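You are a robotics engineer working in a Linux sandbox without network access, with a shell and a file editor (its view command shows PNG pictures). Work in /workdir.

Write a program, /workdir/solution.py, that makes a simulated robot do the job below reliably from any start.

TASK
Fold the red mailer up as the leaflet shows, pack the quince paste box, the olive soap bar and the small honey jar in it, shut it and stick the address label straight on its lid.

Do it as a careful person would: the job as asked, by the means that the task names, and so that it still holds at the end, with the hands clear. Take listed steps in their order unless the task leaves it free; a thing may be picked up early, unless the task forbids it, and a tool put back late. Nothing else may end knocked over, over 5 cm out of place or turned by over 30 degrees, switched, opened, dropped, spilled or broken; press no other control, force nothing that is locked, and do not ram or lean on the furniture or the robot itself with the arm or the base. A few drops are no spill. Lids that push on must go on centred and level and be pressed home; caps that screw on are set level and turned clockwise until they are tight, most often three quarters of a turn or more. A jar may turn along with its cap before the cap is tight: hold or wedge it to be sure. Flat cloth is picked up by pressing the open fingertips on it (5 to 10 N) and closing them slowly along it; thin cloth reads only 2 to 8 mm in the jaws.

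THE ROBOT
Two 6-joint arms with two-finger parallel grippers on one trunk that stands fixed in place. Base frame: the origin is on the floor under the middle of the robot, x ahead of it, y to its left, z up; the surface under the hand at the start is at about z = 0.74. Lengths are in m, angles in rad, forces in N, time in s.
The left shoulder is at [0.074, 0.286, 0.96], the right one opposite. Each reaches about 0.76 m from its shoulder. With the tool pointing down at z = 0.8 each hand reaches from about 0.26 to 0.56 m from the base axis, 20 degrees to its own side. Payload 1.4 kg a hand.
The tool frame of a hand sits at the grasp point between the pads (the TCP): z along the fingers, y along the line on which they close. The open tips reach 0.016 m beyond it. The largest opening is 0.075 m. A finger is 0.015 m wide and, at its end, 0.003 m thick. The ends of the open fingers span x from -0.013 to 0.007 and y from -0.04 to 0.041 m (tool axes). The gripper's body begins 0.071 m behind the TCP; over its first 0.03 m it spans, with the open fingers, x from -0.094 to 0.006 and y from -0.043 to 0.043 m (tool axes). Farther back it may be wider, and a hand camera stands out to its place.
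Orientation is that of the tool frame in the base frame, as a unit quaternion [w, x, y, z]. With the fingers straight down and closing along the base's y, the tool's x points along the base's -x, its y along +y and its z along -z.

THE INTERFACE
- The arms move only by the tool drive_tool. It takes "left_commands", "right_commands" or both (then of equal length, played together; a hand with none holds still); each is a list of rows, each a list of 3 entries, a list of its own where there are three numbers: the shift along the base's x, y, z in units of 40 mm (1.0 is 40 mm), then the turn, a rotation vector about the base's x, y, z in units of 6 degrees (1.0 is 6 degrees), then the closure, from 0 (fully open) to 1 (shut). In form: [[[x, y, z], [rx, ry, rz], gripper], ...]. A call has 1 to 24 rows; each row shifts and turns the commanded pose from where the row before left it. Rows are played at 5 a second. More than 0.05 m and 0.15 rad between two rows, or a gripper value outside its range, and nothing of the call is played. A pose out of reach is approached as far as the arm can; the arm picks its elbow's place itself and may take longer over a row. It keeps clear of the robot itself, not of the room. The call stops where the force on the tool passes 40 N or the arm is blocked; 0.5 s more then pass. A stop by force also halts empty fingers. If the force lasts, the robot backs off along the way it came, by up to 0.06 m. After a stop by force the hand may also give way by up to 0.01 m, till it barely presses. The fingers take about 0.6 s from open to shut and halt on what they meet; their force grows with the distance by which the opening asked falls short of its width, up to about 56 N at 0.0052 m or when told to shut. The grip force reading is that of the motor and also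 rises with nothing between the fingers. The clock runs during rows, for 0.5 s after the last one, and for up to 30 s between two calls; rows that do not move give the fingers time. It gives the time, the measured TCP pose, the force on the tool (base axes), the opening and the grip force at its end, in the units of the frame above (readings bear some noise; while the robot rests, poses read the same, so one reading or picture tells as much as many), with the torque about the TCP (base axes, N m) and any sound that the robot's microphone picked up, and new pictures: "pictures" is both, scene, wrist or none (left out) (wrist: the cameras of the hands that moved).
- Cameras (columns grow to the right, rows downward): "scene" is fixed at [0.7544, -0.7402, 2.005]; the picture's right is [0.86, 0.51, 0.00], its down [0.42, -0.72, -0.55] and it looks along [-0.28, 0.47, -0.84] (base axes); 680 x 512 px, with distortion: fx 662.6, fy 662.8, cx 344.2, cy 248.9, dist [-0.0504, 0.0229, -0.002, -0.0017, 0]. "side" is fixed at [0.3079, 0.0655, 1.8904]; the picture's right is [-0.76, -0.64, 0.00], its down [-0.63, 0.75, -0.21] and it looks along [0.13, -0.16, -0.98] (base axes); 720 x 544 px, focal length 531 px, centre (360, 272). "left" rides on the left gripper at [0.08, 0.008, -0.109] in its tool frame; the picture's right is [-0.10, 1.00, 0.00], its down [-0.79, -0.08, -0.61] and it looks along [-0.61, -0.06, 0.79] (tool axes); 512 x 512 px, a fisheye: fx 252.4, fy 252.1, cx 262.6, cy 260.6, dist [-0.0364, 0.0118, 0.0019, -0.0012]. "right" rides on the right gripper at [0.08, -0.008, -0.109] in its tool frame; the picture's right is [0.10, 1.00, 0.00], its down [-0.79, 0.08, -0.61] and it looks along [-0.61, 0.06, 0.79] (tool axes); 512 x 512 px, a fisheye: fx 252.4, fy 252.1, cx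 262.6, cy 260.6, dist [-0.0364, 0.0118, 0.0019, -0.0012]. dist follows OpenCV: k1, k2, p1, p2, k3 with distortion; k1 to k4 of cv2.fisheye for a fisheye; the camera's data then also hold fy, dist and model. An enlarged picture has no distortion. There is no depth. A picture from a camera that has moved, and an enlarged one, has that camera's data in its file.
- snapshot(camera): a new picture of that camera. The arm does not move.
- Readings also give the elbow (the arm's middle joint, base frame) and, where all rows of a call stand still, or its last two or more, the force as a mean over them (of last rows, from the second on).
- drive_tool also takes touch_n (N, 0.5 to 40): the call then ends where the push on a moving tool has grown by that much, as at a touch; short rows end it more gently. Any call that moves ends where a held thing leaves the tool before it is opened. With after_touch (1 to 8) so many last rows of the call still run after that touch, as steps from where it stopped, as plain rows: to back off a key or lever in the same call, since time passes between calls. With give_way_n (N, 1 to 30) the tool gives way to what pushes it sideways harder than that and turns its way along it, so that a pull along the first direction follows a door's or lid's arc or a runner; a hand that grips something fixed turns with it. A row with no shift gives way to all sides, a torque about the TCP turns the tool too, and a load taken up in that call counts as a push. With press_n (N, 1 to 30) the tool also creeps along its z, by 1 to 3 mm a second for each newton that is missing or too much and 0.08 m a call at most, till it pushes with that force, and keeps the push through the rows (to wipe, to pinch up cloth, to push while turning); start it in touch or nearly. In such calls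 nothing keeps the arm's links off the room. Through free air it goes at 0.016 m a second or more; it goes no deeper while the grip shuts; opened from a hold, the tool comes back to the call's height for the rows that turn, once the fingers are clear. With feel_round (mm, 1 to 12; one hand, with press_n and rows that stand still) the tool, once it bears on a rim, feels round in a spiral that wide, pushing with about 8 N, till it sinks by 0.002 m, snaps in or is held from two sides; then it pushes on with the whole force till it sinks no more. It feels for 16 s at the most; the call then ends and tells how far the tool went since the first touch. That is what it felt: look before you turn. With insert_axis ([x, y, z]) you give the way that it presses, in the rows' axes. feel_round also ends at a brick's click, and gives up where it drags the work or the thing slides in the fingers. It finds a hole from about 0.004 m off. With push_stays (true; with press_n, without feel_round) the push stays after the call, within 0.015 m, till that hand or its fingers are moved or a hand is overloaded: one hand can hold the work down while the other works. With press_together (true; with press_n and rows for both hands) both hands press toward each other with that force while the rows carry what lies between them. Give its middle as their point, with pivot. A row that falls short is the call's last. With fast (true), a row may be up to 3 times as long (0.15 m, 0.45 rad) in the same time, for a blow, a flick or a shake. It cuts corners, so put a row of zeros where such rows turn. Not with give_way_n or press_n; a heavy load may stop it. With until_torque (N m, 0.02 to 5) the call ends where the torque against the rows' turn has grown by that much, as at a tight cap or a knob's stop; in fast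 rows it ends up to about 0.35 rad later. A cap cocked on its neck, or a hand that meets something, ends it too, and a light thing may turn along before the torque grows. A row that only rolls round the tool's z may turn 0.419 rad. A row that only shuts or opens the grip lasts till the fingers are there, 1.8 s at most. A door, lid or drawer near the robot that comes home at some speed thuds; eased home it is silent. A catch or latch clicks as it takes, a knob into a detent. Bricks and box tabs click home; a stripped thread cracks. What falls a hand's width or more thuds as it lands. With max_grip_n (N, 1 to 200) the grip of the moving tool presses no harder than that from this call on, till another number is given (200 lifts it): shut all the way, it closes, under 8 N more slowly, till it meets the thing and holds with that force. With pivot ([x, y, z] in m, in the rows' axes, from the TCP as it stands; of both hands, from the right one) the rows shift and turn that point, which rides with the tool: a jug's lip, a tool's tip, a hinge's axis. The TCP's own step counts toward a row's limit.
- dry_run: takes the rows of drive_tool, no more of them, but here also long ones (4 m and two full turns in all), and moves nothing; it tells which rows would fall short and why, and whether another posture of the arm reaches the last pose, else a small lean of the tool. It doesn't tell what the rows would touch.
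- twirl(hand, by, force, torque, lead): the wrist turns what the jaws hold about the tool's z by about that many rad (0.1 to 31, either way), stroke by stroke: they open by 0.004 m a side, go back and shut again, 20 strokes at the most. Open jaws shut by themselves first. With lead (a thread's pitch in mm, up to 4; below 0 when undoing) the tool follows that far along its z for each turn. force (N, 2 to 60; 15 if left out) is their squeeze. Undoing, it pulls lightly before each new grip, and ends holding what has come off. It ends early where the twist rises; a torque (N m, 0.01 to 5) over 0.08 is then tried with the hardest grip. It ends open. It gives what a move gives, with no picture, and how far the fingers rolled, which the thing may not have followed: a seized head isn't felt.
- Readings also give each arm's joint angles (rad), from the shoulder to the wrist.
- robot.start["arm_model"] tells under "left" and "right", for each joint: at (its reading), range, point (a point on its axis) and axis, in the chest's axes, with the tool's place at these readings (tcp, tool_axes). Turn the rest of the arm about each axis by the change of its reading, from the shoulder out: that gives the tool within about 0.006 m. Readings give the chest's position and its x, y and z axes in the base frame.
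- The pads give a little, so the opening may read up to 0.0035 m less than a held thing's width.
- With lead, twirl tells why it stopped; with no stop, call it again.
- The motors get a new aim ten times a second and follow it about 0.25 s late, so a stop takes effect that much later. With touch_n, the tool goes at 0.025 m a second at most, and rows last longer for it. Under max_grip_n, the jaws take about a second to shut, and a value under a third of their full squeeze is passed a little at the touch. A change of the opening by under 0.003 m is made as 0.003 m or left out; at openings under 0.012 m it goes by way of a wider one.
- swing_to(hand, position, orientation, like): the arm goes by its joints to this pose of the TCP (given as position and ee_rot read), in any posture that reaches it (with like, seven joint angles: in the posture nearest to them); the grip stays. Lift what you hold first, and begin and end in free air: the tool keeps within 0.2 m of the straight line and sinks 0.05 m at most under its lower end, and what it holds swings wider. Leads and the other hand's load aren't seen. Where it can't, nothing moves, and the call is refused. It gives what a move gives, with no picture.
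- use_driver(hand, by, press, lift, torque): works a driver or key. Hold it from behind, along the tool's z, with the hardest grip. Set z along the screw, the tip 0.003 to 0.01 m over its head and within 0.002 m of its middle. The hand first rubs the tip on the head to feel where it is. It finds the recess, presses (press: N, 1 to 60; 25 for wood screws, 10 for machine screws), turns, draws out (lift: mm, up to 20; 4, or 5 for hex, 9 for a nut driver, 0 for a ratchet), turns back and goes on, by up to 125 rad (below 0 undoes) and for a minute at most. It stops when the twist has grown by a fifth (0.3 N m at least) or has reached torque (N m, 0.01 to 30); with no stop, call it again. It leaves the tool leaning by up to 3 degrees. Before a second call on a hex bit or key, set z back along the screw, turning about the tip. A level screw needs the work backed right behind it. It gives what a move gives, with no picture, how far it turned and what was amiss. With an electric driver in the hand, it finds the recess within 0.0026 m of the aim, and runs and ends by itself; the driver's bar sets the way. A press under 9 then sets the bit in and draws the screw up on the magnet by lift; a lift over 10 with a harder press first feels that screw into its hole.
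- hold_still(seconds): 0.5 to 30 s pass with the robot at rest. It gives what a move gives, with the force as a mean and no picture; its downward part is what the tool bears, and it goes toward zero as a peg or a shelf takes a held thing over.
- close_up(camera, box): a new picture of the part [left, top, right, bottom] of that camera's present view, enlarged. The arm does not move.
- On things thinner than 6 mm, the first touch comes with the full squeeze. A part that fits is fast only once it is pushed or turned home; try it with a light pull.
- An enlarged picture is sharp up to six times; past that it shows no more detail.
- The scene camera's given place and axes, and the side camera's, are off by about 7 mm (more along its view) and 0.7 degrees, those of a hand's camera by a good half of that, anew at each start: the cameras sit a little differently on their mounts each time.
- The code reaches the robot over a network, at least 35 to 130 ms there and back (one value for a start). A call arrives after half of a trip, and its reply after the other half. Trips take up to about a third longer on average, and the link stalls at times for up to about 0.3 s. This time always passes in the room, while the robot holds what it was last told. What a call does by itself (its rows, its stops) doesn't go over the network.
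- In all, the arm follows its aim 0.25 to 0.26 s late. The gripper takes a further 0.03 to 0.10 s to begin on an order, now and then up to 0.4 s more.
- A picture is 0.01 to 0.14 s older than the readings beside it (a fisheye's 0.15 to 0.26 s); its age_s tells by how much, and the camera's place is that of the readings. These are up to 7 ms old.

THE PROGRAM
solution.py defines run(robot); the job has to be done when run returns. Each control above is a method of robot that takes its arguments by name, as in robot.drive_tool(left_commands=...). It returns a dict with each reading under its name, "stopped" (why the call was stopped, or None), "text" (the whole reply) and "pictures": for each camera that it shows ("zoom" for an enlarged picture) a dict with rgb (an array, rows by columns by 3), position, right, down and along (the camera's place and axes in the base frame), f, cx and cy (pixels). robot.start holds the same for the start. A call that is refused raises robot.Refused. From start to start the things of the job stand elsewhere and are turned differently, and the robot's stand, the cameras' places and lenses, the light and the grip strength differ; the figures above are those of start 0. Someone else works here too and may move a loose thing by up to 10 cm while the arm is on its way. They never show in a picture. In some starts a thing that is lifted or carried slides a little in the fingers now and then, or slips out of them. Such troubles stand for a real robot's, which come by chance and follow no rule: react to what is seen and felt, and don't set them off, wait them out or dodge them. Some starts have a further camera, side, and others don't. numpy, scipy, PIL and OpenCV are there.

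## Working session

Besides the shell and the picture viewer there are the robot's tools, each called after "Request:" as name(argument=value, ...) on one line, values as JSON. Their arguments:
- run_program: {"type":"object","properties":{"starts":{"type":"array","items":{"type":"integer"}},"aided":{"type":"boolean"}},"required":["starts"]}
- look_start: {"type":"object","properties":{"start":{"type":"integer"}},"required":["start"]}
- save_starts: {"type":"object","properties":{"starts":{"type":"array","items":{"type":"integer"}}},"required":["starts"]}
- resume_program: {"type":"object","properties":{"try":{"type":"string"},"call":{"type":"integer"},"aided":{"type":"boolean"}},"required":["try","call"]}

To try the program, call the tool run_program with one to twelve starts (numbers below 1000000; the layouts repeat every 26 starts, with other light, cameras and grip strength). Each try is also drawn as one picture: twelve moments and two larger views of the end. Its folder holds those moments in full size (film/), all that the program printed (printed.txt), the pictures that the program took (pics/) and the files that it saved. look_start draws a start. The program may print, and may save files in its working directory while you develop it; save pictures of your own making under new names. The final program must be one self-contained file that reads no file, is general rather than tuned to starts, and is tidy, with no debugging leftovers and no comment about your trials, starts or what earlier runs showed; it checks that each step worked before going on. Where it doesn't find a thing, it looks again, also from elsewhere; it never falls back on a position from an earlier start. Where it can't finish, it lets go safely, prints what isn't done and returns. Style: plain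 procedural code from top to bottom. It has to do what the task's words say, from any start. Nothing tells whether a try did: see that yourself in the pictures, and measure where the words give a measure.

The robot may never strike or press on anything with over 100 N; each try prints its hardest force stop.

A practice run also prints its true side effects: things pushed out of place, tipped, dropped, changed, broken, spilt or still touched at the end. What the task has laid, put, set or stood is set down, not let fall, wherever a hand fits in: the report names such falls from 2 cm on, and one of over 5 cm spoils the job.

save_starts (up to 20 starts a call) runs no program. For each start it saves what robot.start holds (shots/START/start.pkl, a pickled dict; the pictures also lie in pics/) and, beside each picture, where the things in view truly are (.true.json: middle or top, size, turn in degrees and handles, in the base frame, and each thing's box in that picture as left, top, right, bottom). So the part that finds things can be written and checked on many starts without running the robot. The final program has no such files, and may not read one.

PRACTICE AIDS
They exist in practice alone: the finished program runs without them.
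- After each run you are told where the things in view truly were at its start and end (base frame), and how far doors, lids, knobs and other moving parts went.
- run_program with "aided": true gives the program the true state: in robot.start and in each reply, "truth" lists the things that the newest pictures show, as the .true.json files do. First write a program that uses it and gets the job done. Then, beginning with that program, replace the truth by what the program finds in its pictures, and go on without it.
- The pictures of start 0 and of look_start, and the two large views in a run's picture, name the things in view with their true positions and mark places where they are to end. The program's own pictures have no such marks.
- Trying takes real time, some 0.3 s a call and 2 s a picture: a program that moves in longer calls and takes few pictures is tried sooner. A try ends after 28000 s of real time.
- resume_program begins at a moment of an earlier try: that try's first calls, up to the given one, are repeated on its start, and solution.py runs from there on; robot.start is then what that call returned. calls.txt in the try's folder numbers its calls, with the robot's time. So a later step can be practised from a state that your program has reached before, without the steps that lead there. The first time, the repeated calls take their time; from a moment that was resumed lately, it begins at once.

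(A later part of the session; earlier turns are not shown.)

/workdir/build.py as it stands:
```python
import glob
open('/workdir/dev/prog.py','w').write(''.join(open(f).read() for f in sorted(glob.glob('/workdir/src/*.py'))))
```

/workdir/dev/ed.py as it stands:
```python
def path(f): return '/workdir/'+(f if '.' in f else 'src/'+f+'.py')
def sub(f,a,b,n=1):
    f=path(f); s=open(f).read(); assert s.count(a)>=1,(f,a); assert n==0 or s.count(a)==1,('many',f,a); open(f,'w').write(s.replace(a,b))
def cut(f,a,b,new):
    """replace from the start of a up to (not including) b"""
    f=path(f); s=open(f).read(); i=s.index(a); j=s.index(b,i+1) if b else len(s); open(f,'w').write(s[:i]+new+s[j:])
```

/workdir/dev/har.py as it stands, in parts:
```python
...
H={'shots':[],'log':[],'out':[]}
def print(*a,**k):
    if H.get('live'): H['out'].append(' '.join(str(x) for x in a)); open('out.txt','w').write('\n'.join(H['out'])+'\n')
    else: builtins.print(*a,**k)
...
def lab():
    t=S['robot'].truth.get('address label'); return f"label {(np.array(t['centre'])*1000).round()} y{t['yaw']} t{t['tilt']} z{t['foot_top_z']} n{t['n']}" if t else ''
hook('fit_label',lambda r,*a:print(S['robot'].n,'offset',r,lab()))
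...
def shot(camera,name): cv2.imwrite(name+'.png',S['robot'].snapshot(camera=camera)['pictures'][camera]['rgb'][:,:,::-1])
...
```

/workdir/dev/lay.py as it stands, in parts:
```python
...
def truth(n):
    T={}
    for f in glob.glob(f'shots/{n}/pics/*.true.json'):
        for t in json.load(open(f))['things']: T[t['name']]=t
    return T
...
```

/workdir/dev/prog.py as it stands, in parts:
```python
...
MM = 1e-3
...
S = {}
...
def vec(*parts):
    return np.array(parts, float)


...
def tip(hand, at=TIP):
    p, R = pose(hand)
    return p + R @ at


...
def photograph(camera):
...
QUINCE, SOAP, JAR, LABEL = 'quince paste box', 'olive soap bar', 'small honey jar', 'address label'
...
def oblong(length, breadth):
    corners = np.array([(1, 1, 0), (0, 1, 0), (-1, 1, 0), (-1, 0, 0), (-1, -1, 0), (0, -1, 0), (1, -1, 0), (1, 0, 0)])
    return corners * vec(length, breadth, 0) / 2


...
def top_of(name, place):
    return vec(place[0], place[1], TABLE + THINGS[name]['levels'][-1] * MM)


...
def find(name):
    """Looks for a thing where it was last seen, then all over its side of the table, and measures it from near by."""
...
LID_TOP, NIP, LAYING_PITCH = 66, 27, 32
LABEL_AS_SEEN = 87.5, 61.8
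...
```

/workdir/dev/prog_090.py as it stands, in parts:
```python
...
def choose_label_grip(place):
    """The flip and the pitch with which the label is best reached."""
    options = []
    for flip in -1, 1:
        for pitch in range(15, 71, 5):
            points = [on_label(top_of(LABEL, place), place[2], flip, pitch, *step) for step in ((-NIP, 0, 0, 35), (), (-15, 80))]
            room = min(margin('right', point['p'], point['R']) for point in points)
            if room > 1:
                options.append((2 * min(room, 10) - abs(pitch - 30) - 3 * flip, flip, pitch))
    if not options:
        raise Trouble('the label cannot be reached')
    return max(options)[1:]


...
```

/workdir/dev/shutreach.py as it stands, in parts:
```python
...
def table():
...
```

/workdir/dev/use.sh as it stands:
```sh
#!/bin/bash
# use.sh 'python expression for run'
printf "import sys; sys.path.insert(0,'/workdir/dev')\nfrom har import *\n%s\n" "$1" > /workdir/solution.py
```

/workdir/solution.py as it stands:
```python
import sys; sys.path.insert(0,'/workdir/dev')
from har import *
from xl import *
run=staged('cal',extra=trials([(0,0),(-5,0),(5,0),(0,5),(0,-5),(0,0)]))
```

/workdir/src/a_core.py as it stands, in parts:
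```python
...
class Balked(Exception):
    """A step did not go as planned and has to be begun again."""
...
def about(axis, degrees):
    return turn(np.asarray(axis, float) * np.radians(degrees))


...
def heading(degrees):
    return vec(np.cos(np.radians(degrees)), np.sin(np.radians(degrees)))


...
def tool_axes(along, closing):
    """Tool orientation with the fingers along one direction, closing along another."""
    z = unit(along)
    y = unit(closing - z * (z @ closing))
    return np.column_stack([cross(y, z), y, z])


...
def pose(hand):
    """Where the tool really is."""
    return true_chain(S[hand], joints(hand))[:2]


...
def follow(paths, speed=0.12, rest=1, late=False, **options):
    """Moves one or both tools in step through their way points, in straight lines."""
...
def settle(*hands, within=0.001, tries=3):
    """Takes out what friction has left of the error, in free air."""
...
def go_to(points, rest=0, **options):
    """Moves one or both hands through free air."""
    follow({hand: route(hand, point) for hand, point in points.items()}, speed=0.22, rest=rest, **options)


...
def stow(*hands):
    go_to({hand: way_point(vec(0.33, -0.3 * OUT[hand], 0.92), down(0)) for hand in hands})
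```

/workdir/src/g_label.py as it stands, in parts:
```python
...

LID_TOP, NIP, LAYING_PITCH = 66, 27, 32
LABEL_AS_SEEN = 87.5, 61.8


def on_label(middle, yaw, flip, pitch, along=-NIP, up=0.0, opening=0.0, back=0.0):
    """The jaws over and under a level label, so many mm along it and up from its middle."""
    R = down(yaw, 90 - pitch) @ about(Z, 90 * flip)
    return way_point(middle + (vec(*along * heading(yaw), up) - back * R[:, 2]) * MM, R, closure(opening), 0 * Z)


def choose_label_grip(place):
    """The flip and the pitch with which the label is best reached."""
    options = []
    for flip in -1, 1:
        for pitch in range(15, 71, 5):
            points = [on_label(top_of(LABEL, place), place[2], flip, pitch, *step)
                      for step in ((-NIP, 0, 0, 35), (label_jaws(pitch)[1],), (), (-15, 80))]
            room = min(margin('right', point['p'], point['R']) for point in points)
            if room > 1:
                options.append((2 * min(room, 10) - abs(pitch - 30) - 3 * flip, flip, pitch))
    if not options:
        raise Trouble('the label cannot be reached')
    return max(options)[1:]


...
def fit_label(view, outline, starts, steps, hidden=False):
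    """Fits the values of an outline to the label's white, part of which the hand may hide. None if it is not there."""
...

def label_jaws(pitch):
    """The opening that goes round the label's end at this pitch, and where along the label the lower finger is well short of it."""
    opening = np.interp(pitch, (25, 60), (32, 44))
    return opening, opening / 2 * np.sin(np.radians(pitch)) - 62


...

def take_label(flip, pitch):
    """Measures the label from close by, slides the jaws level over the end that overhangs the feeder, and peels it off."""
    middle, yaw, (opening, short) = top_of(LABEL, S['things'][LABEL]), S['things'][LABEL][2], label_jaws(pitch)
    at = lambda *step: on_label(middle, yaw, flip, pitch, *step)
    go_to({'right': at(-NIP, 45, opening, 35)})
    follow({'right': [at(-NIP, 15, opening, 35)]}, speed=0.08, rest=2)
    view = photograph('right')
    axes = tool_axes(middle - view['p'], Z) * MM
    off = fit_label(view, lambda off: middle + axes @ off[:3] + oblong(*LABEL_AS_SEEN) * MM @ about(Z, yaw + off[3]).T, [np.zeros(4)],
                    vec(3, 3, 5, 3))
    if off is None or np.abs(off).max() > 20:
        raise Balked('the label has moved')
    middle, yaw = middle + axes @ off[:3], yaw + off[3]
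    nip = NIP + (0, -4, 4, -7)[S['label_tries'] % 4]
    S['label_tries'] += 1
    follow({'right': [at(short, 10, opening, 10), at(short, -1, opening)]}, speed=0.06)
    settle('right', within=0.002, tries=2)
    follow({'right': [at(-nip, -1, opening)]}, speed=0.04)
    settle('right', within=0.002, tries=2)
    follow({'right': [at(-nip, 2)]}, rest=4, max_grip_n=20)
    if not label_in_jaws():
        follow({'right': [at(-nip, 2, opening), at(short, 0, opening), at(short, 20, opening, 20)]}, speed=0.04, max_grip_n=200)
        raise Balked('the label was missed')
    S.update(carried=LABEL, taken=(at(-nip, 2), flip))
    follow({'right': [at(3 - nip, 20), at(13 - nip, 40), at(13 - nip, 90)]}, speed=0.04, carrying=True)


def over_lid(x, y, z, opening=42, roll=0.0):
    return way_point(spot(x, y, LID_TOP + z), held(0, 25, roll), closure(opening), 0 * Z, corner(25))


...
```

```bash
cd /workdir; cat > /tmp/e.py <<'E'
import sys; sys.path.insert(0,'/workdir/dev')
from ed import *
cut('g_label','def label_jaws(pitch):','def over_lid(','''def take_label(flip, pitch):
    """Measures the label from close by, slides the jaws level round the end that overhangs the feeder, and peels it off."""
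    middle, yaw, opening = top_of(LABEL, S['things'][LABEL]), S['things'][LABEL][2], np.interp(pitch, (25, 65), (32, 50))
    at = lambda *step: on_label(middle, yaw, flip, pitch, *step)
    go_to({'right': at(-NIP, 45, opening, 35)})
    follow({'right': [at(-NIP, 15, opening, 35)]}, speed=0.08, rest=2)
    view = photograph('right')
    axes = tool_axes(middle - view['p'], Z) * MM
    off = fit_label(view, lambda off: middle + axes @ off[:3] + oblong(*LABEL_AS_SEEN) * MM @ about(Z, yaw + off[3]).T, [np.zeros(4)],
                    vec(3, 3, 5, 3))
    if off is None or np.abs(off).max() > 20:
        raise Balked('the label has moved')
    middle, yaw = middle + axes @ off[:3], yaw + off[3]
    nip, short, level = NIP + (0, -3, 3, -6)[S['label_tries'] % 4], np.interp(pitch, (30, 60), (54, 36)), np.interp(pitch, (30, 60), (-1, 2))
    follow({'right': [at(-short, level + 8, opening, 12), at(-short, level, opening)]}, speed=0.06)
    settle('right', within=0.002)
    follow({'right': [at(-nip, level, opening), at(-nip, 4, opening)]}, speed=0.04)
    settle('right', within=0.003, tries=2)
    follow({'right': [at(-nip, 4)]}, rest=4, max_grip_n=20)
    S.update(carried=LABEL, taken=(at(-nip, 4), flip), label_tries=S['label_tries'] + 1)
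    follow({'right': [at(3 - nip, 20), at(13 - nip, 40), at(13 - nip, 90)]}, speed=0.04, carrying=True)


''')
sub('g_label',"87.5, 61.8","87, 61.5")
sub('g_label',"""            points = [on_label(top_of(LABEL, place), place[2], flip, pitch, *step)
                      for step in ((-NIP, 0, 0, 35), (label_jaws(pitch)[1],), (), (-15, 80))]
""","""            points = [on_label(top_of(LABEL, place), place[2], flip, pitch, *step) for step in ((-NIP, 0, 0, 35), (), (-15, 80))]
""")
E
python3 /tmp/e.py; python3 build.py; cat > dev/xl.py <<'E'
from har import *
import har
real_on=P.on_label; B=dict(a=0,u=0)
P.on_label=lambda middle,yaw,*a,**k: real_on(middle+vec(*B['a']*heading(yaw),B['u'])*MM,yaw,*a,**k)
def trial(table):
    def go():
        flip,pitch=choose_label_grip(P.find(LABEL)); stow('right')
        x=round(S['robot'].truth['address label']['centre'][0]*1000); a,u=table.get(x,(0,0)); har.print('grip',flip,pitch,a,u)
        B.update(a=a,u=u); P.take_label(flip,pitch); shot('right','s0')
        for l in H['log'][-6:]: har.print('    ',l[0],l[3]['right'][0]*1000,l[3]['right'][1])
        T=S['robot'].truth['address label']; har.print('   after',lab(),'from tip',(np.array(T['centre'])-tip('right'))@pose('right')[1]*1000)
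    return go
E
dev/use.sh "from xl import *
run=staged('cal',extra=trial({685:(0,5),410:(0,-4),667:(-4,0),647:(0,5),372:(4,0)}))"
```

```text
(no output)
```

Request:
run_program(starts=[48,29,5,17,9,11,4,46], aided=true)

```text
start 48: the program ran to its end; ended at 135 s after 87 calls; force stops 0; side effects: fp label is still touched; picture: runs/112_start48/film.png
truly, at the start (base frame, m): red mailer middle [0.451, 0.062, 0.741], turned -69.0 degrees; quince paste box middle [0.499, 0.503, 0.749], turned 10.0 degrees; red mailer inside top [0.455, 0.064, 0.743], turned -69.0 degrees; olive soap bar middle [0.663, 0.361, 0.749], turned -19.0 degrees; small honey jar middle [0.398, -0.28, 0.759], turned 123.0 degrees; address label middle [0.685, -0.336, 0.815], turned -76.0 degrees; red mailer left inner wall middle [0.38, 0.248, 0.741], turned to 0.0 degrees (shut 90.0, open 0.0); red mailer left wall top middle [0.392, 0.216, 0.741], turned to 0.0 degrees (shut 90.0, open 0.0); red mailer left outer wall middle [0.405, 0.184, 0.741], turned to 0.0 degrees (shut 90.0, open 0.0); red mailer right front ear middle [0.409, -0.085, 0.741], turned to -0.0 degrees (shut 90.0, open 0.0); red mailer left front ear middle [0.322, 0.144, 0.741], turned to -0.0 degrees (shut 90.0, open 0.0); red mailer left back ear middle [0.493, 0.209, 0.741], turned to 0.0 degrees (shut 90.0, open 0.0); red mailer front wall middle [0.365, 0.029, 0.741], turned to 0.0 degrees (shut 90.0, open 0.0); red mailer right outer wall middle [0.498, -0.059, 0.741], turned to 0.0 degrees (shut 90.0, open 0.0); red mailer right wall top middle [0.51, -0.092, 0.741], turned to 0.0 degrees (shut 90.0, open 0.0); red mailer right inner wall middle [0.523, -0.124, 0.741],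 turned to 0.0 degrees (shut 90.0, open 0.0)
truly, at the end (base frame, m): red mailer middle [0.451, 0.062, 0.741], turned -69.0 degrees; quince paste box middle [0.499, 0.503, 0.749], turned 10.0 degrees; red mailer inside top [0.455, 0.064, 0.743], turned -69.0 degrees; olive soap bar middle [0.663, 0.361, 0.749], turned -19.0 degrees; small honey jar middle [0.398, -0.28, 0.759], turned 123.0 degrees; address label middle [0.697, -0.336, 0.891], turned -77.0 degrees; label feeder middle [0.724, -0.326, 0.777], turned -76.0 degrees; red mailer right inner wall middle [0.523, -0.124, 0.741], turned to 0.0 degrees (shut 90.0, open 0.0); red mailer left inner wall middle [0.38, 0.248, 0.741], turned to 0.0 degrees (shut 90.0, open 0.0); red mailer left wall top middle [0.392, 0.216, 0.741], turned to 0.0 degrees (shut 90.0, open 0.0); red mailer right wall top middle [0.51, -0.092, 0.741], turned to 0.0 degrees (shut 90.0, open 0.0); red mailer left outer wall middle [0.405, 0.184, 0.741], turned to 0.0 degrees (shut 90.0, open 0.0); red mailer right outer wall middle [0.498, -0.059, 0.741], turned to 0.0 degrees (shut 90.0, open 0.0); red mailer left front ear middle [0.322, 0.144, 0.741], turned to -0.0 degrees (shut 90.0, open 0.0); red mailer right back ear middle [0.581, -0.019, 0.741], turned to 0.0 degrees (shut 90.0, open 0.0); red mailer left back ear middle [0.493, 0.209, 0.741], turned to 0.0 degrees (shut 90.0, open 0.0)
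truly, parts that move: red mailer left inner wall turns from 90 (shut) to 0 (open) degrees: 0 at the start, 0 to 0 on the way, 0 at the end; red mailer left wall top turns from 90 (shut) to 0 (open) degrees: 0 at the start, 0 to 0 on the way, 0 at the end; red mailer left outer wall turns from 90 (shut) to 0 (open) degrees: 0 at the start, 0 to 0 on the way, 0 at the end; red mailer right front ear turns from 90 (shut) to 0 (open) degrees: -0 at the start, -0 to -0 on the way, -0 at the end; red mailer left front ear turns from 90 (shut) to 0 (open) degrees: -0 at the start, -0 to -0 on the way, -0 at the end; red mailer left back ear turns from 90 (shut) to 0 (open) degrees: 0 at the start, 0 to 0 on the way, 0 at the end; red mailer front wall turns from 90 (shut) to 0 (open) degrees: 0 at the start, 0 to 0 on the way, 0 at the end; red mailer right outer wall turns from 90 (shut) to 0 (open) degrees: 0 at the start, 0 to 0 on the way, 0 at the end
done cal

start 29: the program ran to its end; ended at 148 s after 84 calls; force stops 0; side effects: fp label is still touched; picture: runs/112_start29/film.png
truly, at the start (base frame, m): red mailer middle [0.332, 0.036, 0.741], turned -80.0 degrees; quince paste box middle [0.263, 0.446, 0.749], turned 131.0 degrees; red mailer inside top [0.336, 0.036, 0.743], turned -80.0 degrees; olive soap bar middle [0.359, 0.36, 0.749], turned -65.0 degrees; small honey jar middle [0.247, -0.275, 0.759], turned -104.0 degrees; address label middle [0.333, -0.383, 0.815], turned -110.0 degrees; red mailer right outer wall middle [0.353, -0.092, 0.741], turned to 0.0 degrees (shut 90.0, open 0.0); red mailer right wall top middle [0.359, -0.127, 0.741], turned to 0.0 degrees (shut 90.0, open 0.0); red mailer right front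 ear middle [0.262, -0.1, 0.741], turned to -0.0 degrees (shut 90.0, open 0.0); red mailer right inner wall middle [0.365, -0.161, 0.741], turned to 0.0 degrees (shut 90.0, open 0.0); red mailer right back ear middle [0.443, -0.07, 0.741], turned to 0.0 degrees (shut 90.0, open 0.0); red mailer front wall middle [0.24, 0.02, 0.741], turned to 0.0 degrees (shut 90.0, open 0.0); red mailer left outer wall middle [0.31, 0.164, 0.741], turned to 0.0 degrees (shut 90.0, open 0.0); red mailer left wall top middle [0.305, 0.198, 0.741], turned to 0.0 degrees (shut 90.0, open 0.0); red mailer back wall middle [0.424, 0.051, 0.741], turned to -0.0 degrees (shut 90.0, open 0.0); red mailer left front ear middle [0.221, 0.141, 0.741], turned to -0.0 degrees (shut 90.0, open 0.0)
truly, at the end (base frame, m): red mailer middle [0.332, 0.036, 0.741], turned -80.0 degrees; quince paste box middle [0.263, 0.446, 0.749], turned 131.0 degrees; red mailer inside top [0.336, 0.036, 0.743], turned -80.0 degrees; olive soap bar middle [0.359, 0.36, 0.749], turned -65.0 degrees; small honey jar middle [0.247, -0.275, 0.759], turned -104.0 degrees; address label middle [0.336, -0.382, 0.87], turned -109.0 degrees; label feeder middle [0.371, -0.396, 0.777], turned -110.0 degrees; red mailer right inner wall middle [0.365, -0.161, 0.741], turned to 0.0 degrees (shut 90.0, open 0.0); red mailer right wall top middle [0.359, -0.127, 0.741], turned to 0.0 degrees (shut 90.0, open 0.0); red mailer left inner wall middle [0.299, 0.232, 0.741], turned to 0.0 degrees (shut 90.0, open 0.0); red mailer left wall top middle [0.305, 0.198, 0.741], turned to 0.0 degrees (shut 90.0, open 0.0); red mailer right front ear middle [0.262, -0.1, 0.741], turned to -0.0 degrees (shut 90.0, open 0.0); red mailer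 right outer wall middle [0.353, -0.092, 0.741], turned to 0.0 degrees (shut 90.0, open 0.0); red mailer left outer wall middle [0.31, 0.164, 0.741], turned to 0.0 degrees (shut 90.0, open 0.0); red mailer left back ear middle [0.402, 0.172, 0.741], turned to 0.0 degrees (shut 90.0, open 0.0); red mailer left front ear middle [0.221, 0.141, 0.741], turned to -0.0 degrees (shut 90.0, open 0.0)
truly, parts that move: red mailer right outer wall turns from 90 (shut) to 0 (open) degrees: 0 at the start, 0 to 0 on the way, 0 at the end; red mailer right wall top turns from 90 (shut) to 0 (open) degrees: 0 at the start, 0 to 0 on the way, 0 at the end; red mailer right front ear turns from 90 (shut) to 0 (open) degrees: -0 at the start, -0 to -0 on the way, -0 at the end; red mailer right inner wall turns from 90 (shut) to 0 (open) degrees: 0 at the start, 0 to 0 on the way, 0 at the end; red mailer right back ear turns from 90 (shut) to 0 (open) degrees: 0 at the start, 0 to 0 on the way, 0 at the end; red mailer front wall turns from 90 (shut) to 0 (open) degrees: 0 at the start, 0 to 0 on the way, 0 at the end; red mailer left outer wall turns from 90 (shut) to 0 (open) degrees: 0 at the start, 0 to 0 on the way, 0 at the end; red mailer left wall top turns from 90 (shut) to 0 (open) degrees: 0 at the start, 0 to 0 on the way, 0 at the end
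done cal

start 5: the program ran to its end; ended at 144 s after 84 calls; force stops 0; side effects: fp label is still touched; picture: runs/112_start5/film.png
truly, at the start (base frame, m): red mailer middle [0.432, -0.016, 0.741], turned -96.0 degrees; quince paste box middle [0.474, 0.32, 0.749], turned -131.0 degrees; red mailer inside top [0.436, -0.016, 0.743], turned -96.0 degrees; olive soap bar middle [0.338, 0.244, 0.749], turned 144.0 degrees; small honey jar middle [0.331, -0.386, 0.759], turned 123.0 degrees; address label middle [0.41, -0.524, 0.815], turned -121.0 degrees; red mailer left front ear middle [0.354, 0.115, 0.741], turned to -0.0 degrees (shut 90.0, open 0.0); red mailer front wall middle [0.34, -0.007, 0.741], turned to 0.0 degrees (shut 90.0, open 0.0); red mailer left outer wall middle [0.446, 0.113, 0.741], turned to 0.0 degrees (shut 90.0, open 0.0); red mailer left wall top middle [0.449, 0.148, 0.741], turned to 0.0 degrees (shut 90.0, open 0.0); red mailer left inner wall middle [0.453, 0.182, 0.741], turned to 0.0 degrees (shut 90.0, open 0.0); red mailer right front ear middle [0.329, -0.128, 0.741], turned to -0.0 degrees (shut 90.0, open 0.0); red mailer right wall top middle [0.416, -0.18, 0.741], turned to 0.0 degrees (shut 90.0, open 0.0); red mailer right outer wall middle [0.419, -0.145, 0.741], turned to 0.0 degrees (shut 90.0, open 0.0); red mailer right inner wall middle [0.412, -0.214, 0.741], turned to 0.0 degrees (shut 90.0, open 0.0); red mailer left back ear middle [0.536, 0.096, 0.741], turned to 0.0 degrees (shut 90.0, open 0.0)
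truly, at the end (base frame, m): red mailer middle [0.432, -0.016, 0.741], turned -96.0 degrees; quince paste box middle [0.474, 0.32, 0.749], turned -131.0 degrees; red mailer inside top [0.436, -0.016, 0.743], turned -96.0 degrees; olive soap bar middle [0.338, 0.244, 0.749], turned 144.0 degrees; small honey jar middle [0.331, -0.386, 0.759], turned 123.0 degrees; address label middle [0.418, -0.529, 0.885], turned -120.0 degrees; label feeder middle [0.445, -0.545, 0.777], turned -121.0 degrees; red mailer right inner wall middle [0.412, -0.214, 0.741], turned to 0.0 degrees (shut 90.0, open 0.0); red mailer right wall top middle [0.416, -0.18, 0.741], turned to 0.0 degrees (shut 90.0, open 0.0); red mailer left inner wall middle [0.453, 0.182, 0.741], turned to 0.0 degrees (shut 90.0, open 0.0); red mailer left front ear middle [0.354, 0.115, 0.741], turned to -0.0 degrees (shut 90.0, open 0.0); red mailer right outer wall middle [0.419, -0.145, 0.741], turned to 0.0 degrees (shut 90.0, open 0.0); red mailer left wall top middle [0.449, 0.148, 0.741], turned to 0.0 degrees (shut 90.0, open 0.0); red mailer right back ear middle [0.511, -0.147, 0.741], turned to 0.0 degrees (shut 90.0, open 0.0); red mailer right front ear middle [0.329, -0.128, 0.741], turned to -0.0 degrees (shut 90.0, open 0.0); red mailer left outer wall middle [0.446, 0.113, 0.741], turned to 0.0 degrees (shut 90.0, open 0.0)
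truly, parts that move: red mailer left front ear turns from 90 (shut) to 0 (open) degrees: -0 at the start, -0 to -0 on the way, -0 at the end; red mailer front wall turns from 90 (shut) to 0 (open) degrees: 0 at the start, 0 to 0 on the way, 0 at the end; red mailer left outer wall turns from 90 (shut) to 0 (open) degrees: 0 at the start, 0 to 0 on the way, 0 at the end; red mailer left wall top turns from 90 (shut) to 0 (open) degrees: 0 at the start, 0 to 0 on the way, 0 at the end; red mailer left inner wall turns from 90 (shut) to 0 (open) degrees: 0 at the start, 0 to 0 on the way, 0 at the end; red mailer right front ear turns from 90 (shut) to 0 (open) degrees: -0 at the start, -0 to -0 on the way, -0 at the end; red mailer right wall top turns from 90 (shut) to 0 (open) degrees: 0 at the start, 0 to 0 on the way, 0 at the end; red mailer right outer wall turns from 90 (shut) to 0 (open) degrees: 0 at the start, 0 to 0 on the way, 0 at the end
done cal

start 17: the program ran to its end; ended at 138 s after 80 calls; force stops 0; side effects: fp label is still touched; picture: runs/112_start17/film.png
truly, at the start (base frame, m): red mailer middle [0.415, 0.037, 0.741], turned -175.0 degrees; quince paste box middle [0.274, 0.394, 0.749], turned 60.0 degrees; red mailer inside top [0.416, 0.033, 0.743], turned -175.0 degrees; olive soap bar middle [0.406, 0.245, 0.749], turned 100.0 degrees; small honey jar middle [0.236, -0.146, 0.759], turned 23.0 degrees; address label middle [0.552, -0.362, 0.815], turned -90.0 degrees; red mailer right back ear middle [0.302, -0.065, 0.741], turned to 0.0 degrees (shut 90.0, open 0.0); red mailer right wall top middle [0.251, 0.022, 0.741], turned to 0.0 degrees (shut 90.0, open 0.0); red mailer right outer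 wall middle [0.286, 0.025, 0.741], turned to 0.0 degrees (shut 90.0, open 0.0); red mailer right inner wall middle [0.217, 0.019, 0.741], turned to 0.0 degrees (shut 90.0, open 0.0); red mailer right lid wing middle [0.322, -0.157, 0.741], turned to 0.0 degrees (shut 90.0, open 0.0); red mailer right front ear middle [0.285, 0.117, 0.741], turned to -0.0 degrees (shut 90.0, open 0.0); red mailer front wall middle [0.407, 0.13, 0.741], turned to 0.0 degrees (shut 90.0, open 0.0); red mailer back wall middle [0.424, -0.056, 0.741], turned to -0.0 degrees (shut 90.0, open 0.0); red mailer lid middle [0.432, -0.147, 0.741], turned to -0.0 degrees (shut 90.0, open 0.0); red mailer left front ear middle [0.529, 0.14, 0.741], turned to -0.0 degrees (shut 90.0, open 0.0)
truly, at the end (base frame, m): red mailer middle [0.415, 0.037, 0.741], turned -175.0 degrees; quince paste box middle [0.274, 0.394, 0.749], turned 60.0 degrees; red mailer inside top [0.416, 0.033, 0.743], turned -175.0 degrees; olive soap bar middle [0.406, 0.245, 0.749], turned 100.0 degrees; small honey jar middle [0.236, -0.146, 0.759], turned 23.0 degrees; address label middle [0.563, -0.363, 0.89], turned -89.0 degrees; label feeder middle [0.592, -0.361, 0.777], turned -90.0 degrees; red mailer tuck flap middle [0.44, -0.234, 0.741], turned to -0.0 degrees (shut 90.0, open 0.0); red mailer left lid wing middle [0.542, -0.137, 0.741], turned to 0.0 degrees (shut 90.0, open 0.0); red mailer lid middle [0.432, -0.147, 0.741], turned to -0.0 degrees (shut 90.0, open 0.0); red mailer right lid wing middle [0.322, -0.157, 0.741], turned to 0.0 degrees (shut 90.0, open 0.0); red mailer left back ear middle [0.545, -0.043, 0.741], turned to 0.0 degrees (shut 90.0, open 0.0); red mailer back wall middle [0.424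, -0.056, 0.741], turned to -0.0 degrees (shut 90.0, open 0.0); red mailer right front ear middle [0.285, 0.117, 0.741], turned to -0.0 degrees (shut 90.0, open 0.0); red mailer front wall middle [0.407, 0.13, 0.741], turned to 0.0 degrees (shut 90.0, open 0.0); red mailer right back ear middle [0.302, -0.065, 0.741], turned to 0.0 degrees (shut 90.0, open 0.0)
truly, parts that move: red mailer right back ear turns from 90 (shut) to 0 (open) degrees: 0 at the start, 0 to 0 on the way, 0 at the end; red mailer right wall top turns from 90 (shut) to 0 (open) degrees: 0 at the start, 0 to 0 on the way, 0 at the end; red mailer right outer wall turns from 90 (shut) to 0 (open) degrees: 0 at the start, 0 to 0 on the way, 0 at the end; red mailer right inner wall turns from 90 (shut) to 0 (open) degrees: 0 at the start, 0 to 0 on the way, 0 at the end; red mailer right lid wing turns from 90 (shut) to 0 (open) degrees: 0 at the start, 0 to 0 on the way, 0 at the end; red mailer right front ear turns from 90 (shut) to 0 (open) degrees: -0 at the start, -0 to -0 on the way, -0 at the end; red mailer front wall turns from 90 (shut) to 0 (open) degrees: 0 at the start, 0 to 0 on the way, 0 at the end; red mailer back wall turns from 90 (shut) to 0 (open) degrees: -0 at the start, -0 to -0 on the way, -0 at the end
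done cal

start 9: the program ran to its end; ended at 134 s after 79 calls; force stops 0; side effects: fp label is still touched; picture: runs/112_start9/film.png
truly, at the start (base frame, m): red mailer middle [0.554, -0.001, 0.741], turned 65.0 degrees; quince paste box middle [0.501, 0.35, 0.749], turned 169.0 degrees; red mailer inside top [0.55, 0.0, 0.743], turned 65.0 degrees; olive soap bar middle [0.68, 0.29, 0.749], turned 136.0 degrees; small honey jar middle [0.423, -0.263, 0.759], turned 22.0 degrees; address label middle [0.667, -0.373, 0.815], turned -55.0 degrees; red mailer left lid wing middle [0.339, -0.021, 0.741], turned to 0.0 degrees (shut 90.0, open 0.0); red mailer left back ear middle [0.418, -0.072, 0.741], turned to 0.0 degrees (shut 90.0, open 0.0); red mailer left inner wall middle [0.468, -0.181, 0.741], turned to 0.0 degrees (shut 90.0, open 0.0); red mailer left wall top middle [0.483, -0.15, 0.741], turned to 0.0 degrees (shut 90.0, open 0.0); red mailer left outer wall middle [0.498, -0.119, 0.741], turned to 0.0 degrees (shut 90.0, open 0.0); red mailer lid middle [0.387, 0.078, 0.741], turned to -0.0 degrees (shut 90.0, open 0.0); red mailer back wall middle [0.469, 0.039, 0.741], turned to -0.0 degrees (shut 90.0, open 0.0); red mailer tuck flap middle [0.308, 0.116, 0.741], turned to -0.0 degrees (shut 90.0, open 0.0); red mailer left front ear middle [0.584, -0.151, 0.741], turned to -0.0 degrees (shut 90.0, open 0.0); red mailer right lid wing middle [0.434, 0.178, 0.741], turned to 0.0 degrees (shut 90.0, open 0.0)
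truly, at the end (base frame, m): red mailer middle [0.554, -0.001, 0.741], turned 65.0 degrees; quince paste box middle [0.501, 0.35, 0.749], turned 169.0 degrees; red mailer inside top [0.55, 0.0, 0.743], turned 65.0 degrees; olive soap bar middle [0.68, 0.29, 0.749], turned 136.0 degrees; small honey jar middle [0.423, -0.263, 0.759], turned 22.0 degrees; address label middle [0.674, -0.371, 0.887], turned -56.0 degrees; label feeder middle [0.7, -0.35, 0.777], turned -55.0 degrees; red mailer left front ear middle [0.584, -0.151, 0.741], turned to -0.0 degrees (shut 90.0, open 0.0); red mailer left inner wall middle [0.468, -0.181, 0.741], turned to 0.0 degrees (shut 90.0, open 0.0); red mailer left wall top middle [0.483, -0.15, 0.741], turned to 0.0 degrees (shut 90.0, open 0.0); red mailer left outer wall middle [0.498, -0.119, 0.741], turned to 0.0 degrees (shut 90.0, open 0.0); red mailer right lid wing middle [0.434, 0.178, 0.741], turned to 0.0 degrees (shut 90.0, open 0.0); red mailer tuck flap middle [0.308, 0.116, 0.741], turned to -0.0 degrees (shut 90.0, open 0.0); red mailer front wall middle [0.637, -0.041, 0.741], turned to 0.0 degrees (shut 90.0, open 0.0); leaflet middle [0.93, -0.097, 0.873], turned -98.0 degrees; red mailer left back ear middle [0.418, -0.072, 0.741], turned to 0.0 degrees (shut 90.0, open 0.0)
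truly, parts that move: red mailer left lid wing turns from 90 (shut) to 0 (open) degrees: 0 at the start, 0 to 0 on the way, 0 at the end; red mailer left back ear turns from 90 (shut) to 0 (open) degrees: 0 at the start, 0 to 0 on the way, 0 at the end; red mailer left inner wall turns from 90 (shut) to 0 (open) degrees: 0 at the start, 0 to 0 on the way, 0 at the end; red mailer left wall top turns from 90 (shut) to 0 (open) degrees: 0 at the start, 0 to 0 on the way, 0 at the end; red mailer left outer wall turns from 90 (shut) to 0 (open) degrees: 0 at the start, 0 to 0 on the way, 0 at the end; red mailer lid turns from 90 (shut) to 0 (open) degrees: -0 at the start, -0 to -0 on the way, -0 at the end; red mailer back wall turns from 90 (shut) to 0 (open) degrees: -0 at the start, -0 to -0 on the way, -0 at the end; red mailer tuck flap turns from 90 (shut) to 0 (open) degrees: -0 at the start, -0 to -0 on the way, -0 at the end
done cal

start 11: the program ran to its end; ended at 130 s after 83 calls; force stops 0; side effects: fp label is still touched; picture: runs/112_start11/film.png
truly, at the start (base frame, m): red mailer middle [0.368, -0.014, 0.741], turned 132.0 degrees; quince paste box middle [0.593, 0.25, 0.749], turned -162.0 degrees; red mailer inside top [0.365, -0.017, 0.743], turned 132.0 degrees; olive soap bar middle [0.313, 0.327, 0.749], turned 32.0 degrees; small honey jar middle [0.545, -0.261, 0.759], turned -147.0 degrees; address label middle [0.344, -0.366, 0.815], turned -111.0 degrees; red mailer left back ear middle [0.382, -0.167, 0.741], turned to 0.0 degrees (shut 90.0, open 0.0); red mailer left lid wing middle [0.304, -0.22, 0.741], turned to 0.0 degrees (shut 90.0, open 0.0); red mailer back wall middle [0.299, -0.077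, 0.741], turned to -0.0 degrees (shut 90.0, open 0.0); red mailer lid middle [0.231, -0.138, 0.741], turned to -0.0 degrees (shut 90.0, open 0.0); red mailer left outer wall middle [0.455, -0.111, 0.741], turned to 0.0 degrees (shut 90.0, open 0.0); red mailer left wall top middle [0.478, -0.137, 0.741], turned to 0.0 degrees (shut 90.0, open 0.0); label feeder middle [0.382, -0.381, 0.777], turned -111.0 degrees; red mailer left inner wall middle [0.501, -0.162, 0.741], turned to 0.0 degrees (shut 90.0, open 0.0); red mailer right front ear middle [0.354, 0.138, 0.741], turned to -0.0 degrees (shut 90.0, open 0.0); red mailer right outer wall middle [0.281, 0.082, 0.741], turned to 0.0 degrees (shut 90.0, open 0.0)
truly, at the end (base frame, m): red mailer middle [0.368, -0.014, 0.741], turned 132.0 degrees; quince paste box middle [0.593, 0.25, 0.749], turned -162.0 degrees; red mailer inside top [0.365, -0.017, 0.743], turned 132.0 degrees; olive soap bar middle [0.313, 0.327, 0.749], turned 32.0 degrees; small honey jar middle [0.545, -0.261, 0.759], turned -147.0 degrees; address label middle [0.345, -0.365, 0.878], turned -111.0 degrees; label feeder middle [0.382, -0.381, 0.777], turned -111.0 degrees; red mailer left lid wing middle [0.304, -0.22, 0.741], turned to 0.0 degrees (shut 90.0, open 0.0); red mailer left back ear middle [0.382, -0.167, 0.741], turned to 0.0 degrees (shut 90.0, open 0.0); red mailer tuck flap middle [0.166, -0.196, 0.741], turned to -0.0 degrees (shut 90.0, open 0.0); red mailer lid middle [0.231, -0.138, 0.741], turned to -0.0 degrees (shut 90.0, open 0.0); red mailer left inner wall middle [0.501, -0.162, 0.741], turned to 0.0 degrees (shut 90.0, open 0.0); red mailer left wall top middle [0.478, -0.137, 0.741], turned to 0.0 degrees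 (shut 90.0, open 0.0); red mailer left outer wall middle [0.455, -0.111, 0.741], turned to 0.0 degrees (shut 90.0, open 0.0); red mailer back wall middle [0.299, -0.077, 0.741], turned to -0.0 degrees (shut 90.0, open 0.0); red mailer right inner wall middle [0.235, 0.134, 0.741], turned to 0.0 degrees (shut 90.0, open 0.0)
truly, parts that move: red mailer left back ear turns from 90 (shut) to 0 (open) degrees: 0 at the start, 0 to 0 on the way, 0 at the end; red mailer left lid wing turns from 90 (shut) to 0 (open) degrees: 0 at the start, 0 to 0 on the way, 0 at the end; red mailer back wall turns from 90 (shut) to 0 (open) degrees: -0 at the start, -0 to -0 on the way, -0 at the end; red mailer lid turns from 90 (shut) to 0 (open) degrees: -0 at the start, -0 to -0 on the way, -0 at the end; red mailer left outer wall turns from 90 (shut) to 0 (open) degrees: 0 at the start, 0 to 0 on the way, 0 at the end; red mailer left wall top turns from 90 (shut) to 0 (open) degrees: 0 at the start, 0 to 0 on the way, 0 at the end; red mailer left inner wall turns from 90 (shut) to 0 (open) degrees: 0 at the start, 0 to 0 on the way, 0 at the end; red mailer right front ear turns from 90 (shut) to 0 (open) degrees: -0 at the start, -0 to -0 on the way, -0 at the end
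done cal

start 4: the program ran to its end; ended at 147 s after 88 calls; force stops 0; side effects: fp label is still touched; picture: runs/112_start4/film.png
truly, at the start (base frame, m): red mailer middle [0.485, -0.035, 0.741], turned -39.0 degrees; quince paste box middle [0.537, 0.337, 0.749], turned 136.0 degrees; red mailer inside top [0.487, -0.031, 0.743], turned -39.0 degrees; olive soap bar middle [0.407, 0.228, 0.749], turned -79.0 degrees; small honey jar middle [0.456, -0.478, 0.759], turned -63.0 degrees; address label middle [0.647, -0.505, 0.815], turned -54.0 degrees; red mailer left inner wall middle [0.331, 0.092, 0.741], turned to 0.0 degrees (shut 90.0, open 0.0); red mailer left wall top middle [0.357, 0.07, 0.741], turned to 0.0 degrees (shut 90.0, open 0.0); red mailer left outer wall middle [0.384, 0.048, 0.741], turned to 0.0 degrees (shut 90.0, open 0.0); red mailer left front ear middle [0.332, -0.028, 0.741], turned to -0.0 degrees (shut 90.0, open 0.0); red mailer left back ear middle [0.448, 0.114, 0.741], turned to 0.0 degrees (shut 90.0, open 0.0); red mailer left lid wing middle [0.517, 0.179, 0.741], turned to 0.0 degrees (shut 90.0, open 0.0); red mailer front wall middle [0.426, -0.106, 0.741], turned to 0.0 degrees (shut 90.0, open 0.0); red mailer back wall middle [0.544, 0.037, 0.741], turned to -0.0 degrees (shut 90.0, open 0.0); red mailer lid middle [0.602, 0.108, 0.741], turned to -0.0 degrees (shut 90.0, open 0.0); red mailer right outer wall middle [0.585, -0.117, 0.741], turned to 0.0 degrees (shut 90.0, open 0.0)
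truly, at the end (base frame, m): red mailer middle [0.485, -0.035, 0.741], turned -39.0 degrees; quince paste box middle [0.537, 0.337, 0.749], turned 136.0 degrees; red mailer inside top [0.487, -0.031, 0.743], turned -39.0 degrees; olive soap bar middle [0.407, 0.228, 0.749], turned -79.0 degrees; small honey jar middle [0.456, -0.478, 0.759], turned -63.0 degrees; address label middle [0.657, -0.497, 0.897], turned -54.0 degrees; label feeder middle [0.68, -0.481, 0.777], turned -54.0 degrees; red mailer right front ear middle [0.521, -0.183, 0.741], turned to -0.0 degrees (shut 90.0, open 0.0); red mailer right inner wall middle [0.639, -0.161, 0.741], turned to 0.0 degrees (shut 90.0, open 0.0); red mailer left inner wall middle [0.331, 0.092, 0.741], turned to 0.0 degrees (shut 90.0, open 0.0); red mailer right wall top middle [0.612, -0.139, 0.741], turned to 0.0 degrees (shut 90.0, open 0.0); red mailer left lid wing middle [0.517, 0.179, 0.741], turned to 0.0 degrees (shut 90.0, open 0.0); red mailer left back ear middle [0.448, 0.114, 0.741], turned to 0.0 degrees (shut 90.0, open 0.0); red mailer left wall top middle [0.357, 0.07, 0.741], turned to 0.0 degrees (shut 90.0, open 0.0); red mailer right outer wall middle [0.585, -0.117, 0.741], turned to 0.0 degrees (shut 90.0, open 0.0)
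truly, parts that move: red mailer left inner wall turns from 90 (shut) to 0 (open) degrees: 0 at the start, 0 to 0 on the way, 0 at the end; red mailer left wall top turns from 90 (shut) to 0 (open) degrees: 0 at the start, 0 to 0 on the way, 0 at the end; red mailer left outer wall turns from 90 (shut) to 0 (open) degrees: 0 at the start, 0 to 0 on the way, 0 at the end; red mailer left front ear turns from 90 (shut) to 0 (open) degrees: -0 at the start, -0 to -0 on the way, -0 at the end; red mailer left back ear turns from 90 (shut) to 0 (open) degrees: 0 at the start, 0 to 0 on the way, 0 at the end; red mailer left lid wing turns from 90 (shut) to 0 (open) degrees: 0 at the start, 0 to 0 on the way, 0 at the end; red mailer front wall turns from 90 (shut) to 0 (open) degrees: 0 at the start, 0 to 0 on the way, 0 at the end; red mailer back wall turns from 90 (shut) to 0 (open) degrees: -0 at the start, -0 to -0 on the way, -0 at the end
done cal

start 46: the program ran to its end; ended at 126 s after 78 calls; force stops 0; side effects: fp label is still touched; picture: runs/112_start46/film.png
truly, at the start (base frame, m): red mailer middle [0.464, 0.197, 0.741], turned -4.0 degrees; quince paste box middle [0.536, 0.538, 0.749], turned -88.0 degrees; red mailer inside top [0.465, 0.201, 0.743], turned -4.0 degrees; olive soap bar middle [0.331, 0.478, 0.749], turned -9.0 degrees; small honey jar middle [0.308, -0.157, 0.759], turned 63.0 degrees; address label middle [0.372, -0.303, 0.815], turned -81.0 degrees; red mailer left front ear middle [0.336, 0.114, 0.741], turned to -0.0 degrees (shut 90.0, open 0.0); red mailer left wall top middle [0.3, 0.209, 0.741], turned to 0.0 degrees (shut 90.0, open 0.0); red mailer left back ear middle [0.349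, 0.297, 0.741], turned to 0.0 degrees (shut 90.0, open 0.0); red mailer left inner wall middle [0.266, 0.211, 0.741], turned to 0.0 degrees (shut 90.0, open 0.0); red mailer left outer wall middle [0.335, 0.206, 0.741], turned to 0.0 degrees (shut 90.0, open 0.0); red mailer left lid wing middle [0.367, 0.39, 0.741], turned to 0.0 degrees (shut 90.0, open 0.0); red mailer front wall middle [0.458, 0.104, 0.741], turned to 0.0 degrees (shut 90.0, open 0.0); red mailer back wall middle [0.471, 0.29, 0.741], turned to -0.0 degrees (shut 90.0, open 0.0); label feeder middle [0.412, -0.296, 0.777], turned -81.0 degrees; red mailer lid middle [0.477, 0.381, 0.741], turned to -0.0 degrees (shut 90.0, open 0.0)
truly, at the end (base frame, m): red mailer middle [0.464, 0.197, 0.741], turned -4.0 degrees; quince paste box middle [0.536, 0.538, 0.749], turned -88.0 degrees; red mailer inside top [0.465, 0.201, 0.743], turned -4.0 degrees; olive soap bar middle [0.331, 0.478, 0.749], turned -9.0 degrees; small honey jar middle [0.308, -0.157, 0.759], turned 63.0 degrees; address label middle [0.373, -0.301, 0.886], turned -81.0 degrees; label feeder middle [0.412, -0.296, 0.777], turned -81.0 degrees; red mailer left lid wing middle [0.367, 0.39, 0.741], turned to 0.0 degrees (shut 90.0, open 0.0); red mailer left back ear middle [0.349, 0.297, 0.741], turned to 0.0 degrees (shut 90.0, open 0.0); red mailer left inner wall middle [0.266, 0.211, 0.741], turned to 0.0 degrees (shut 90.0, open 0.0); red mailer left wall top middle [0.3, 0.209, 0.741], turned to 0.0 degrees (shut 90.0, open 0.0); red mailer lid middle [0.477, 0.381, 0.741], turned to -0.0 degrees (shut 90.0, open 0.0); red mailer tuck flap middle [0.484, 0.468, 0.741], turned to -0.0 degrees (shut 90.0, open 0.0); red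 mailer left outer wall middle [0.335, 0.206, 0.741], turned to 0.0 degrees (shut 90.0, open 0.0); red mailer back wall middle [0.471, 0.29, 0.741], turned to -0.0 degrees (shut 90.0, open 0.0); red mailer left front ear middle [0.336, 0.114, 0.741], turned to -0.0 degrees (shut 90.0, open 0.0)
truly, parts that move: red mailer left front ear turns from 90 (shut) to 0 (open) degrees: -0 at the start, -0 to -0 on the way, -0 at the end; red mailer left wall top turns from 90 (shut) to 0 (open) degrees: 0 at the start, 0 to 0 on the way, 0 at the end; red mailer left back ear turns from 90 (shut) to 0 (open) degrees: 0 at the start, 0 to 0 on the way, 0 at the end; red mailer left inner wall turns from 90 (shut) to 0 (open) degrees: 0 at the start, 0 to 0 on the way, 0 at the end; red mailer left outer wall turns from 90 (shut) to 0 (open) degrees: 0 at the start, 0 to 0 on the way, 0 at the end; red mailer left lid wing turns from 90 (shut) to 0 (open) degrees: 0 at the start, 0 to 0 on the way, 0 at the end; red mailer front wall turns from 90 (shut) to 0 (open) degrees: 0 at the start, 0 to 0 on the way, 0 at the end; red mailer back wall turns from 90 (shut) to 0 (open) degrees: -0 at the start, -0 to -0 on the way, -0 at the end
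done cal
```

```bash
cd /workdir; for d in runs/112_*; do echo "## $d"; grep -v "gauge\|== ck\|found\|took" $d/out.txt | sed 's/ z\[.*n[0-9]* / /; s/label //' | cut -c1-150 | awk '/^     /{printf "%s", $0; next}{print}'| sed 's/  */ /g'; done
```

```text
## runs/112_start11
grip -1 60 0 0
77 offset [0.8 1.5 0.9 1.3] [ 344. -366. 815.] y-111.0 t0 z[0.814, 0.816] n77
 75 [-1.5 0.3 -0.8] 0.0481 78 [-2.2 1.4 -1.5] 0.0481 79 [1.1 0.5 0.1] 0.0481 80 [ 0.9 0.9 -0.3] 0.0481 81 [9.6 0.6 9.6] 0.0005 82 [-0.1 0.5 -0.2] 0.0005 after [ 345. -365. 878.] y-111.0 t64 from tip [-2.9 -8.9 36.3]
## runs/112_start17
grip -1 30 0 0
75 offset [-2.1 0.8 3.8 0.6] [ 552. -362. 815.] y-90.0 t0 z[0.814, 0.816] n75
 72 [ -8.2 1.8 -13. ] 0.0338 73 [-1.7 1.8 -2.9] 0.0338 76 [0.8 1.1 0.5] 0.0338 77 [-0.1 -1.8 0.5] 0.0338 78 [ 3.6 -1.8 10.6] 0.0004 79 [-0.8 -2.6 2. ] 0.0004 after [ 563. -363. 889.] y-89.0 t36 from tip [-2.7 3.4 28. ]
## runs/112_start29
grip -1 65 0 0
79 offset [-1.3 0.8 0.3 0.8] [ 333. -383. 815.] y-110.0 t0 z[0.814, 0.816] n79
 76 [-1.3 0.8 -0.1] 0.05 77 [ 0.1 -0.5 -0.6] 0.05 80 [ 0.6 -1.5 -0.9] 0.05 81 [ 0.1 -0.8 -0.8] 0.05 82 [-9.4 1.5 -1. ] 0.011 83 [ 0.3 -0.1 -1.4] 0.0002 after [ 336. -382. 870.] y-109.0 t68 from tip [-11. -9.8 41.6]
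## runs/112_start4
grip 1 15 0 5
78 offset [-2.2 0. 1.2 -0.4] [ 647. -505. 815.] y-54.0 t0 z[0.814, 0.816] n78
 82 [-1.2 1. -4.1] 0.032 83 [-2.3 3. -3.4] 0.032 84 [-1.9 2.6 -3.8] 0.032 85 [-0.6 1.3 -1.3] 0.032 86 [-0.3 0.8 -1.8] 0.0005 87 [-0.6 1.9 -2.4] 0.0005 after [ 657. -497. 897.] y-54.0 t22 from tip [ 2.2 -1.8 32.8]
## runs/112_start46
grip -1 55 4 0
73 offset [-1.5 1.7 -0.6 -0.4] [ 372. -303. 815.] y-81.0 t0 z[0.814, 0.816] n73
 70 [-2. 1. 0.4] 0.046 71 [-1.8 1.2 0.4] 0.046 74 [-1.2 0.4 -0.9] 0.046 75 [1.5 1. 1.5] 0.046 76 [3.3 1.2 3.8] 0.0004 77 [0.4 1.1 1.4] 0.0004 after [ 374. -301. 886.] y-81.0 t59 from tip [ 1.7 5.5 23. ]
## runs/112_start48
grip -1 30 0 5
78 offset [-0.8 1.3 0.3 0.9] [ 685. -336. 815.] y-76.0 t0 z[0.814, 0.816] n78
 81 [-0.6 1. -1.8] 0.0339 82 [-0.7 1.7 -1.9] 0.0339 83 [-1. 1.2 -3.2] 0.0339 84 [-0.8 -0.1 -2.2] 0.0339 85 [0.1 0.6 3.6] 0.0003 86 [-0.5 -1.1 0.2] 0.0003 after [ 697. -336. 891.] y-77.0 t36 from tip [-0.5 4.9 32. ]
## runs/112_start5
grip -1 30 0 -4
77 offset [-1.1 2.4 -1.6 0.4] [ 410. -524. 815.] y-121.0 t0 z[0.814, 0.816] n77
 78 [ 1.7 -0.4 -1.1] 0.034 79 [ 0.2 0.6 -2.5] 0.034 80 [ 1.1 -0.7 1.2] 0.034 81 [ 1.2 -0.3 -1. ] 0.034 82 [ 4.2 -2.2 8.5] 0.0002 83 [ 0.3 0.1 -0.4] 0.0002 after [ 418. -529. 885.] y-120.0 t36 from tip [ 0.5 3.2 31.8]
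## runs/112_start9
grip 1 30 -4 0
74 offset [ 0. 2.2 -3.1 0.4] [ 667. -373. 815.] y-55.0 t0 z[0.814, 0.816] n74
 71 [-4.8 1.2 -6.3] 0.034 72 [-0.3 1. -1.2] 0.034 75 [-0.2 -0.9 0.5] 0.034 76 [0.2 1.4 0.8] 0.034 77 [3.4 0.2 7.8] 0.0002 78 [ 0.4 -0.6 1.6] 0.0002 after [ 674. -371. 887.] y-56.0 t36 from tip [-5.1 -2.9 41. ]
```

```bash
cd /workdir; cat > /tmp/e.py <<'E'
import sys; sys.path.insert(0,'/workdir/dev')
from ed import *
cut('g_label','    nip, short, level = NIP','def over_lid(','''    nip = NIP + (0, -3, 3, -6)[S['label_tries'] % 4]
    short, level, raised = (np.interp(pitch, (30, 60), span) for span in ((54, 36), (-1, 2), (6, 4)))
    follow({'right': [at(-short, level + 8, opening, 12), at(-short, level, opening)]}, speed=0.06)
    settle('right', within=0.002)
    follow({'right': [at(-nip, level, opening), at(-nip, raised, opening)]}, speed=0.04)
    settle('right', within=0.003, tries=2)
    follow({'right': [at(-nip, raised)]}, rest=4, max_grip_n=20)
    S.update(carried=LABEL, taken=(at(-nip, raised), flip), label_tries=S['label_tries'] + 1)
    follow({'right': [at(3 - nip, 20), at(13 - nip, 40), at(13 - nip, 90)]}, speed=0.04, carrying=True)


''')
sub('g_label',"LID_TOP, NIP, LAYING_PITCH = 66, 27, 32\nLABEL_AS_SEEN = 87, 61.5\n","LID_TOP, NIP, LAYING_PITCH = 66, 27, 32\nLABEL_AS_SEEN = 87, 61.5  # white spreads a little in a picture\n")
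E
python3 /tmp/e.py; python3 build.py; dev/use.sh "run=staged('label')"
```

```text
(no output)
```

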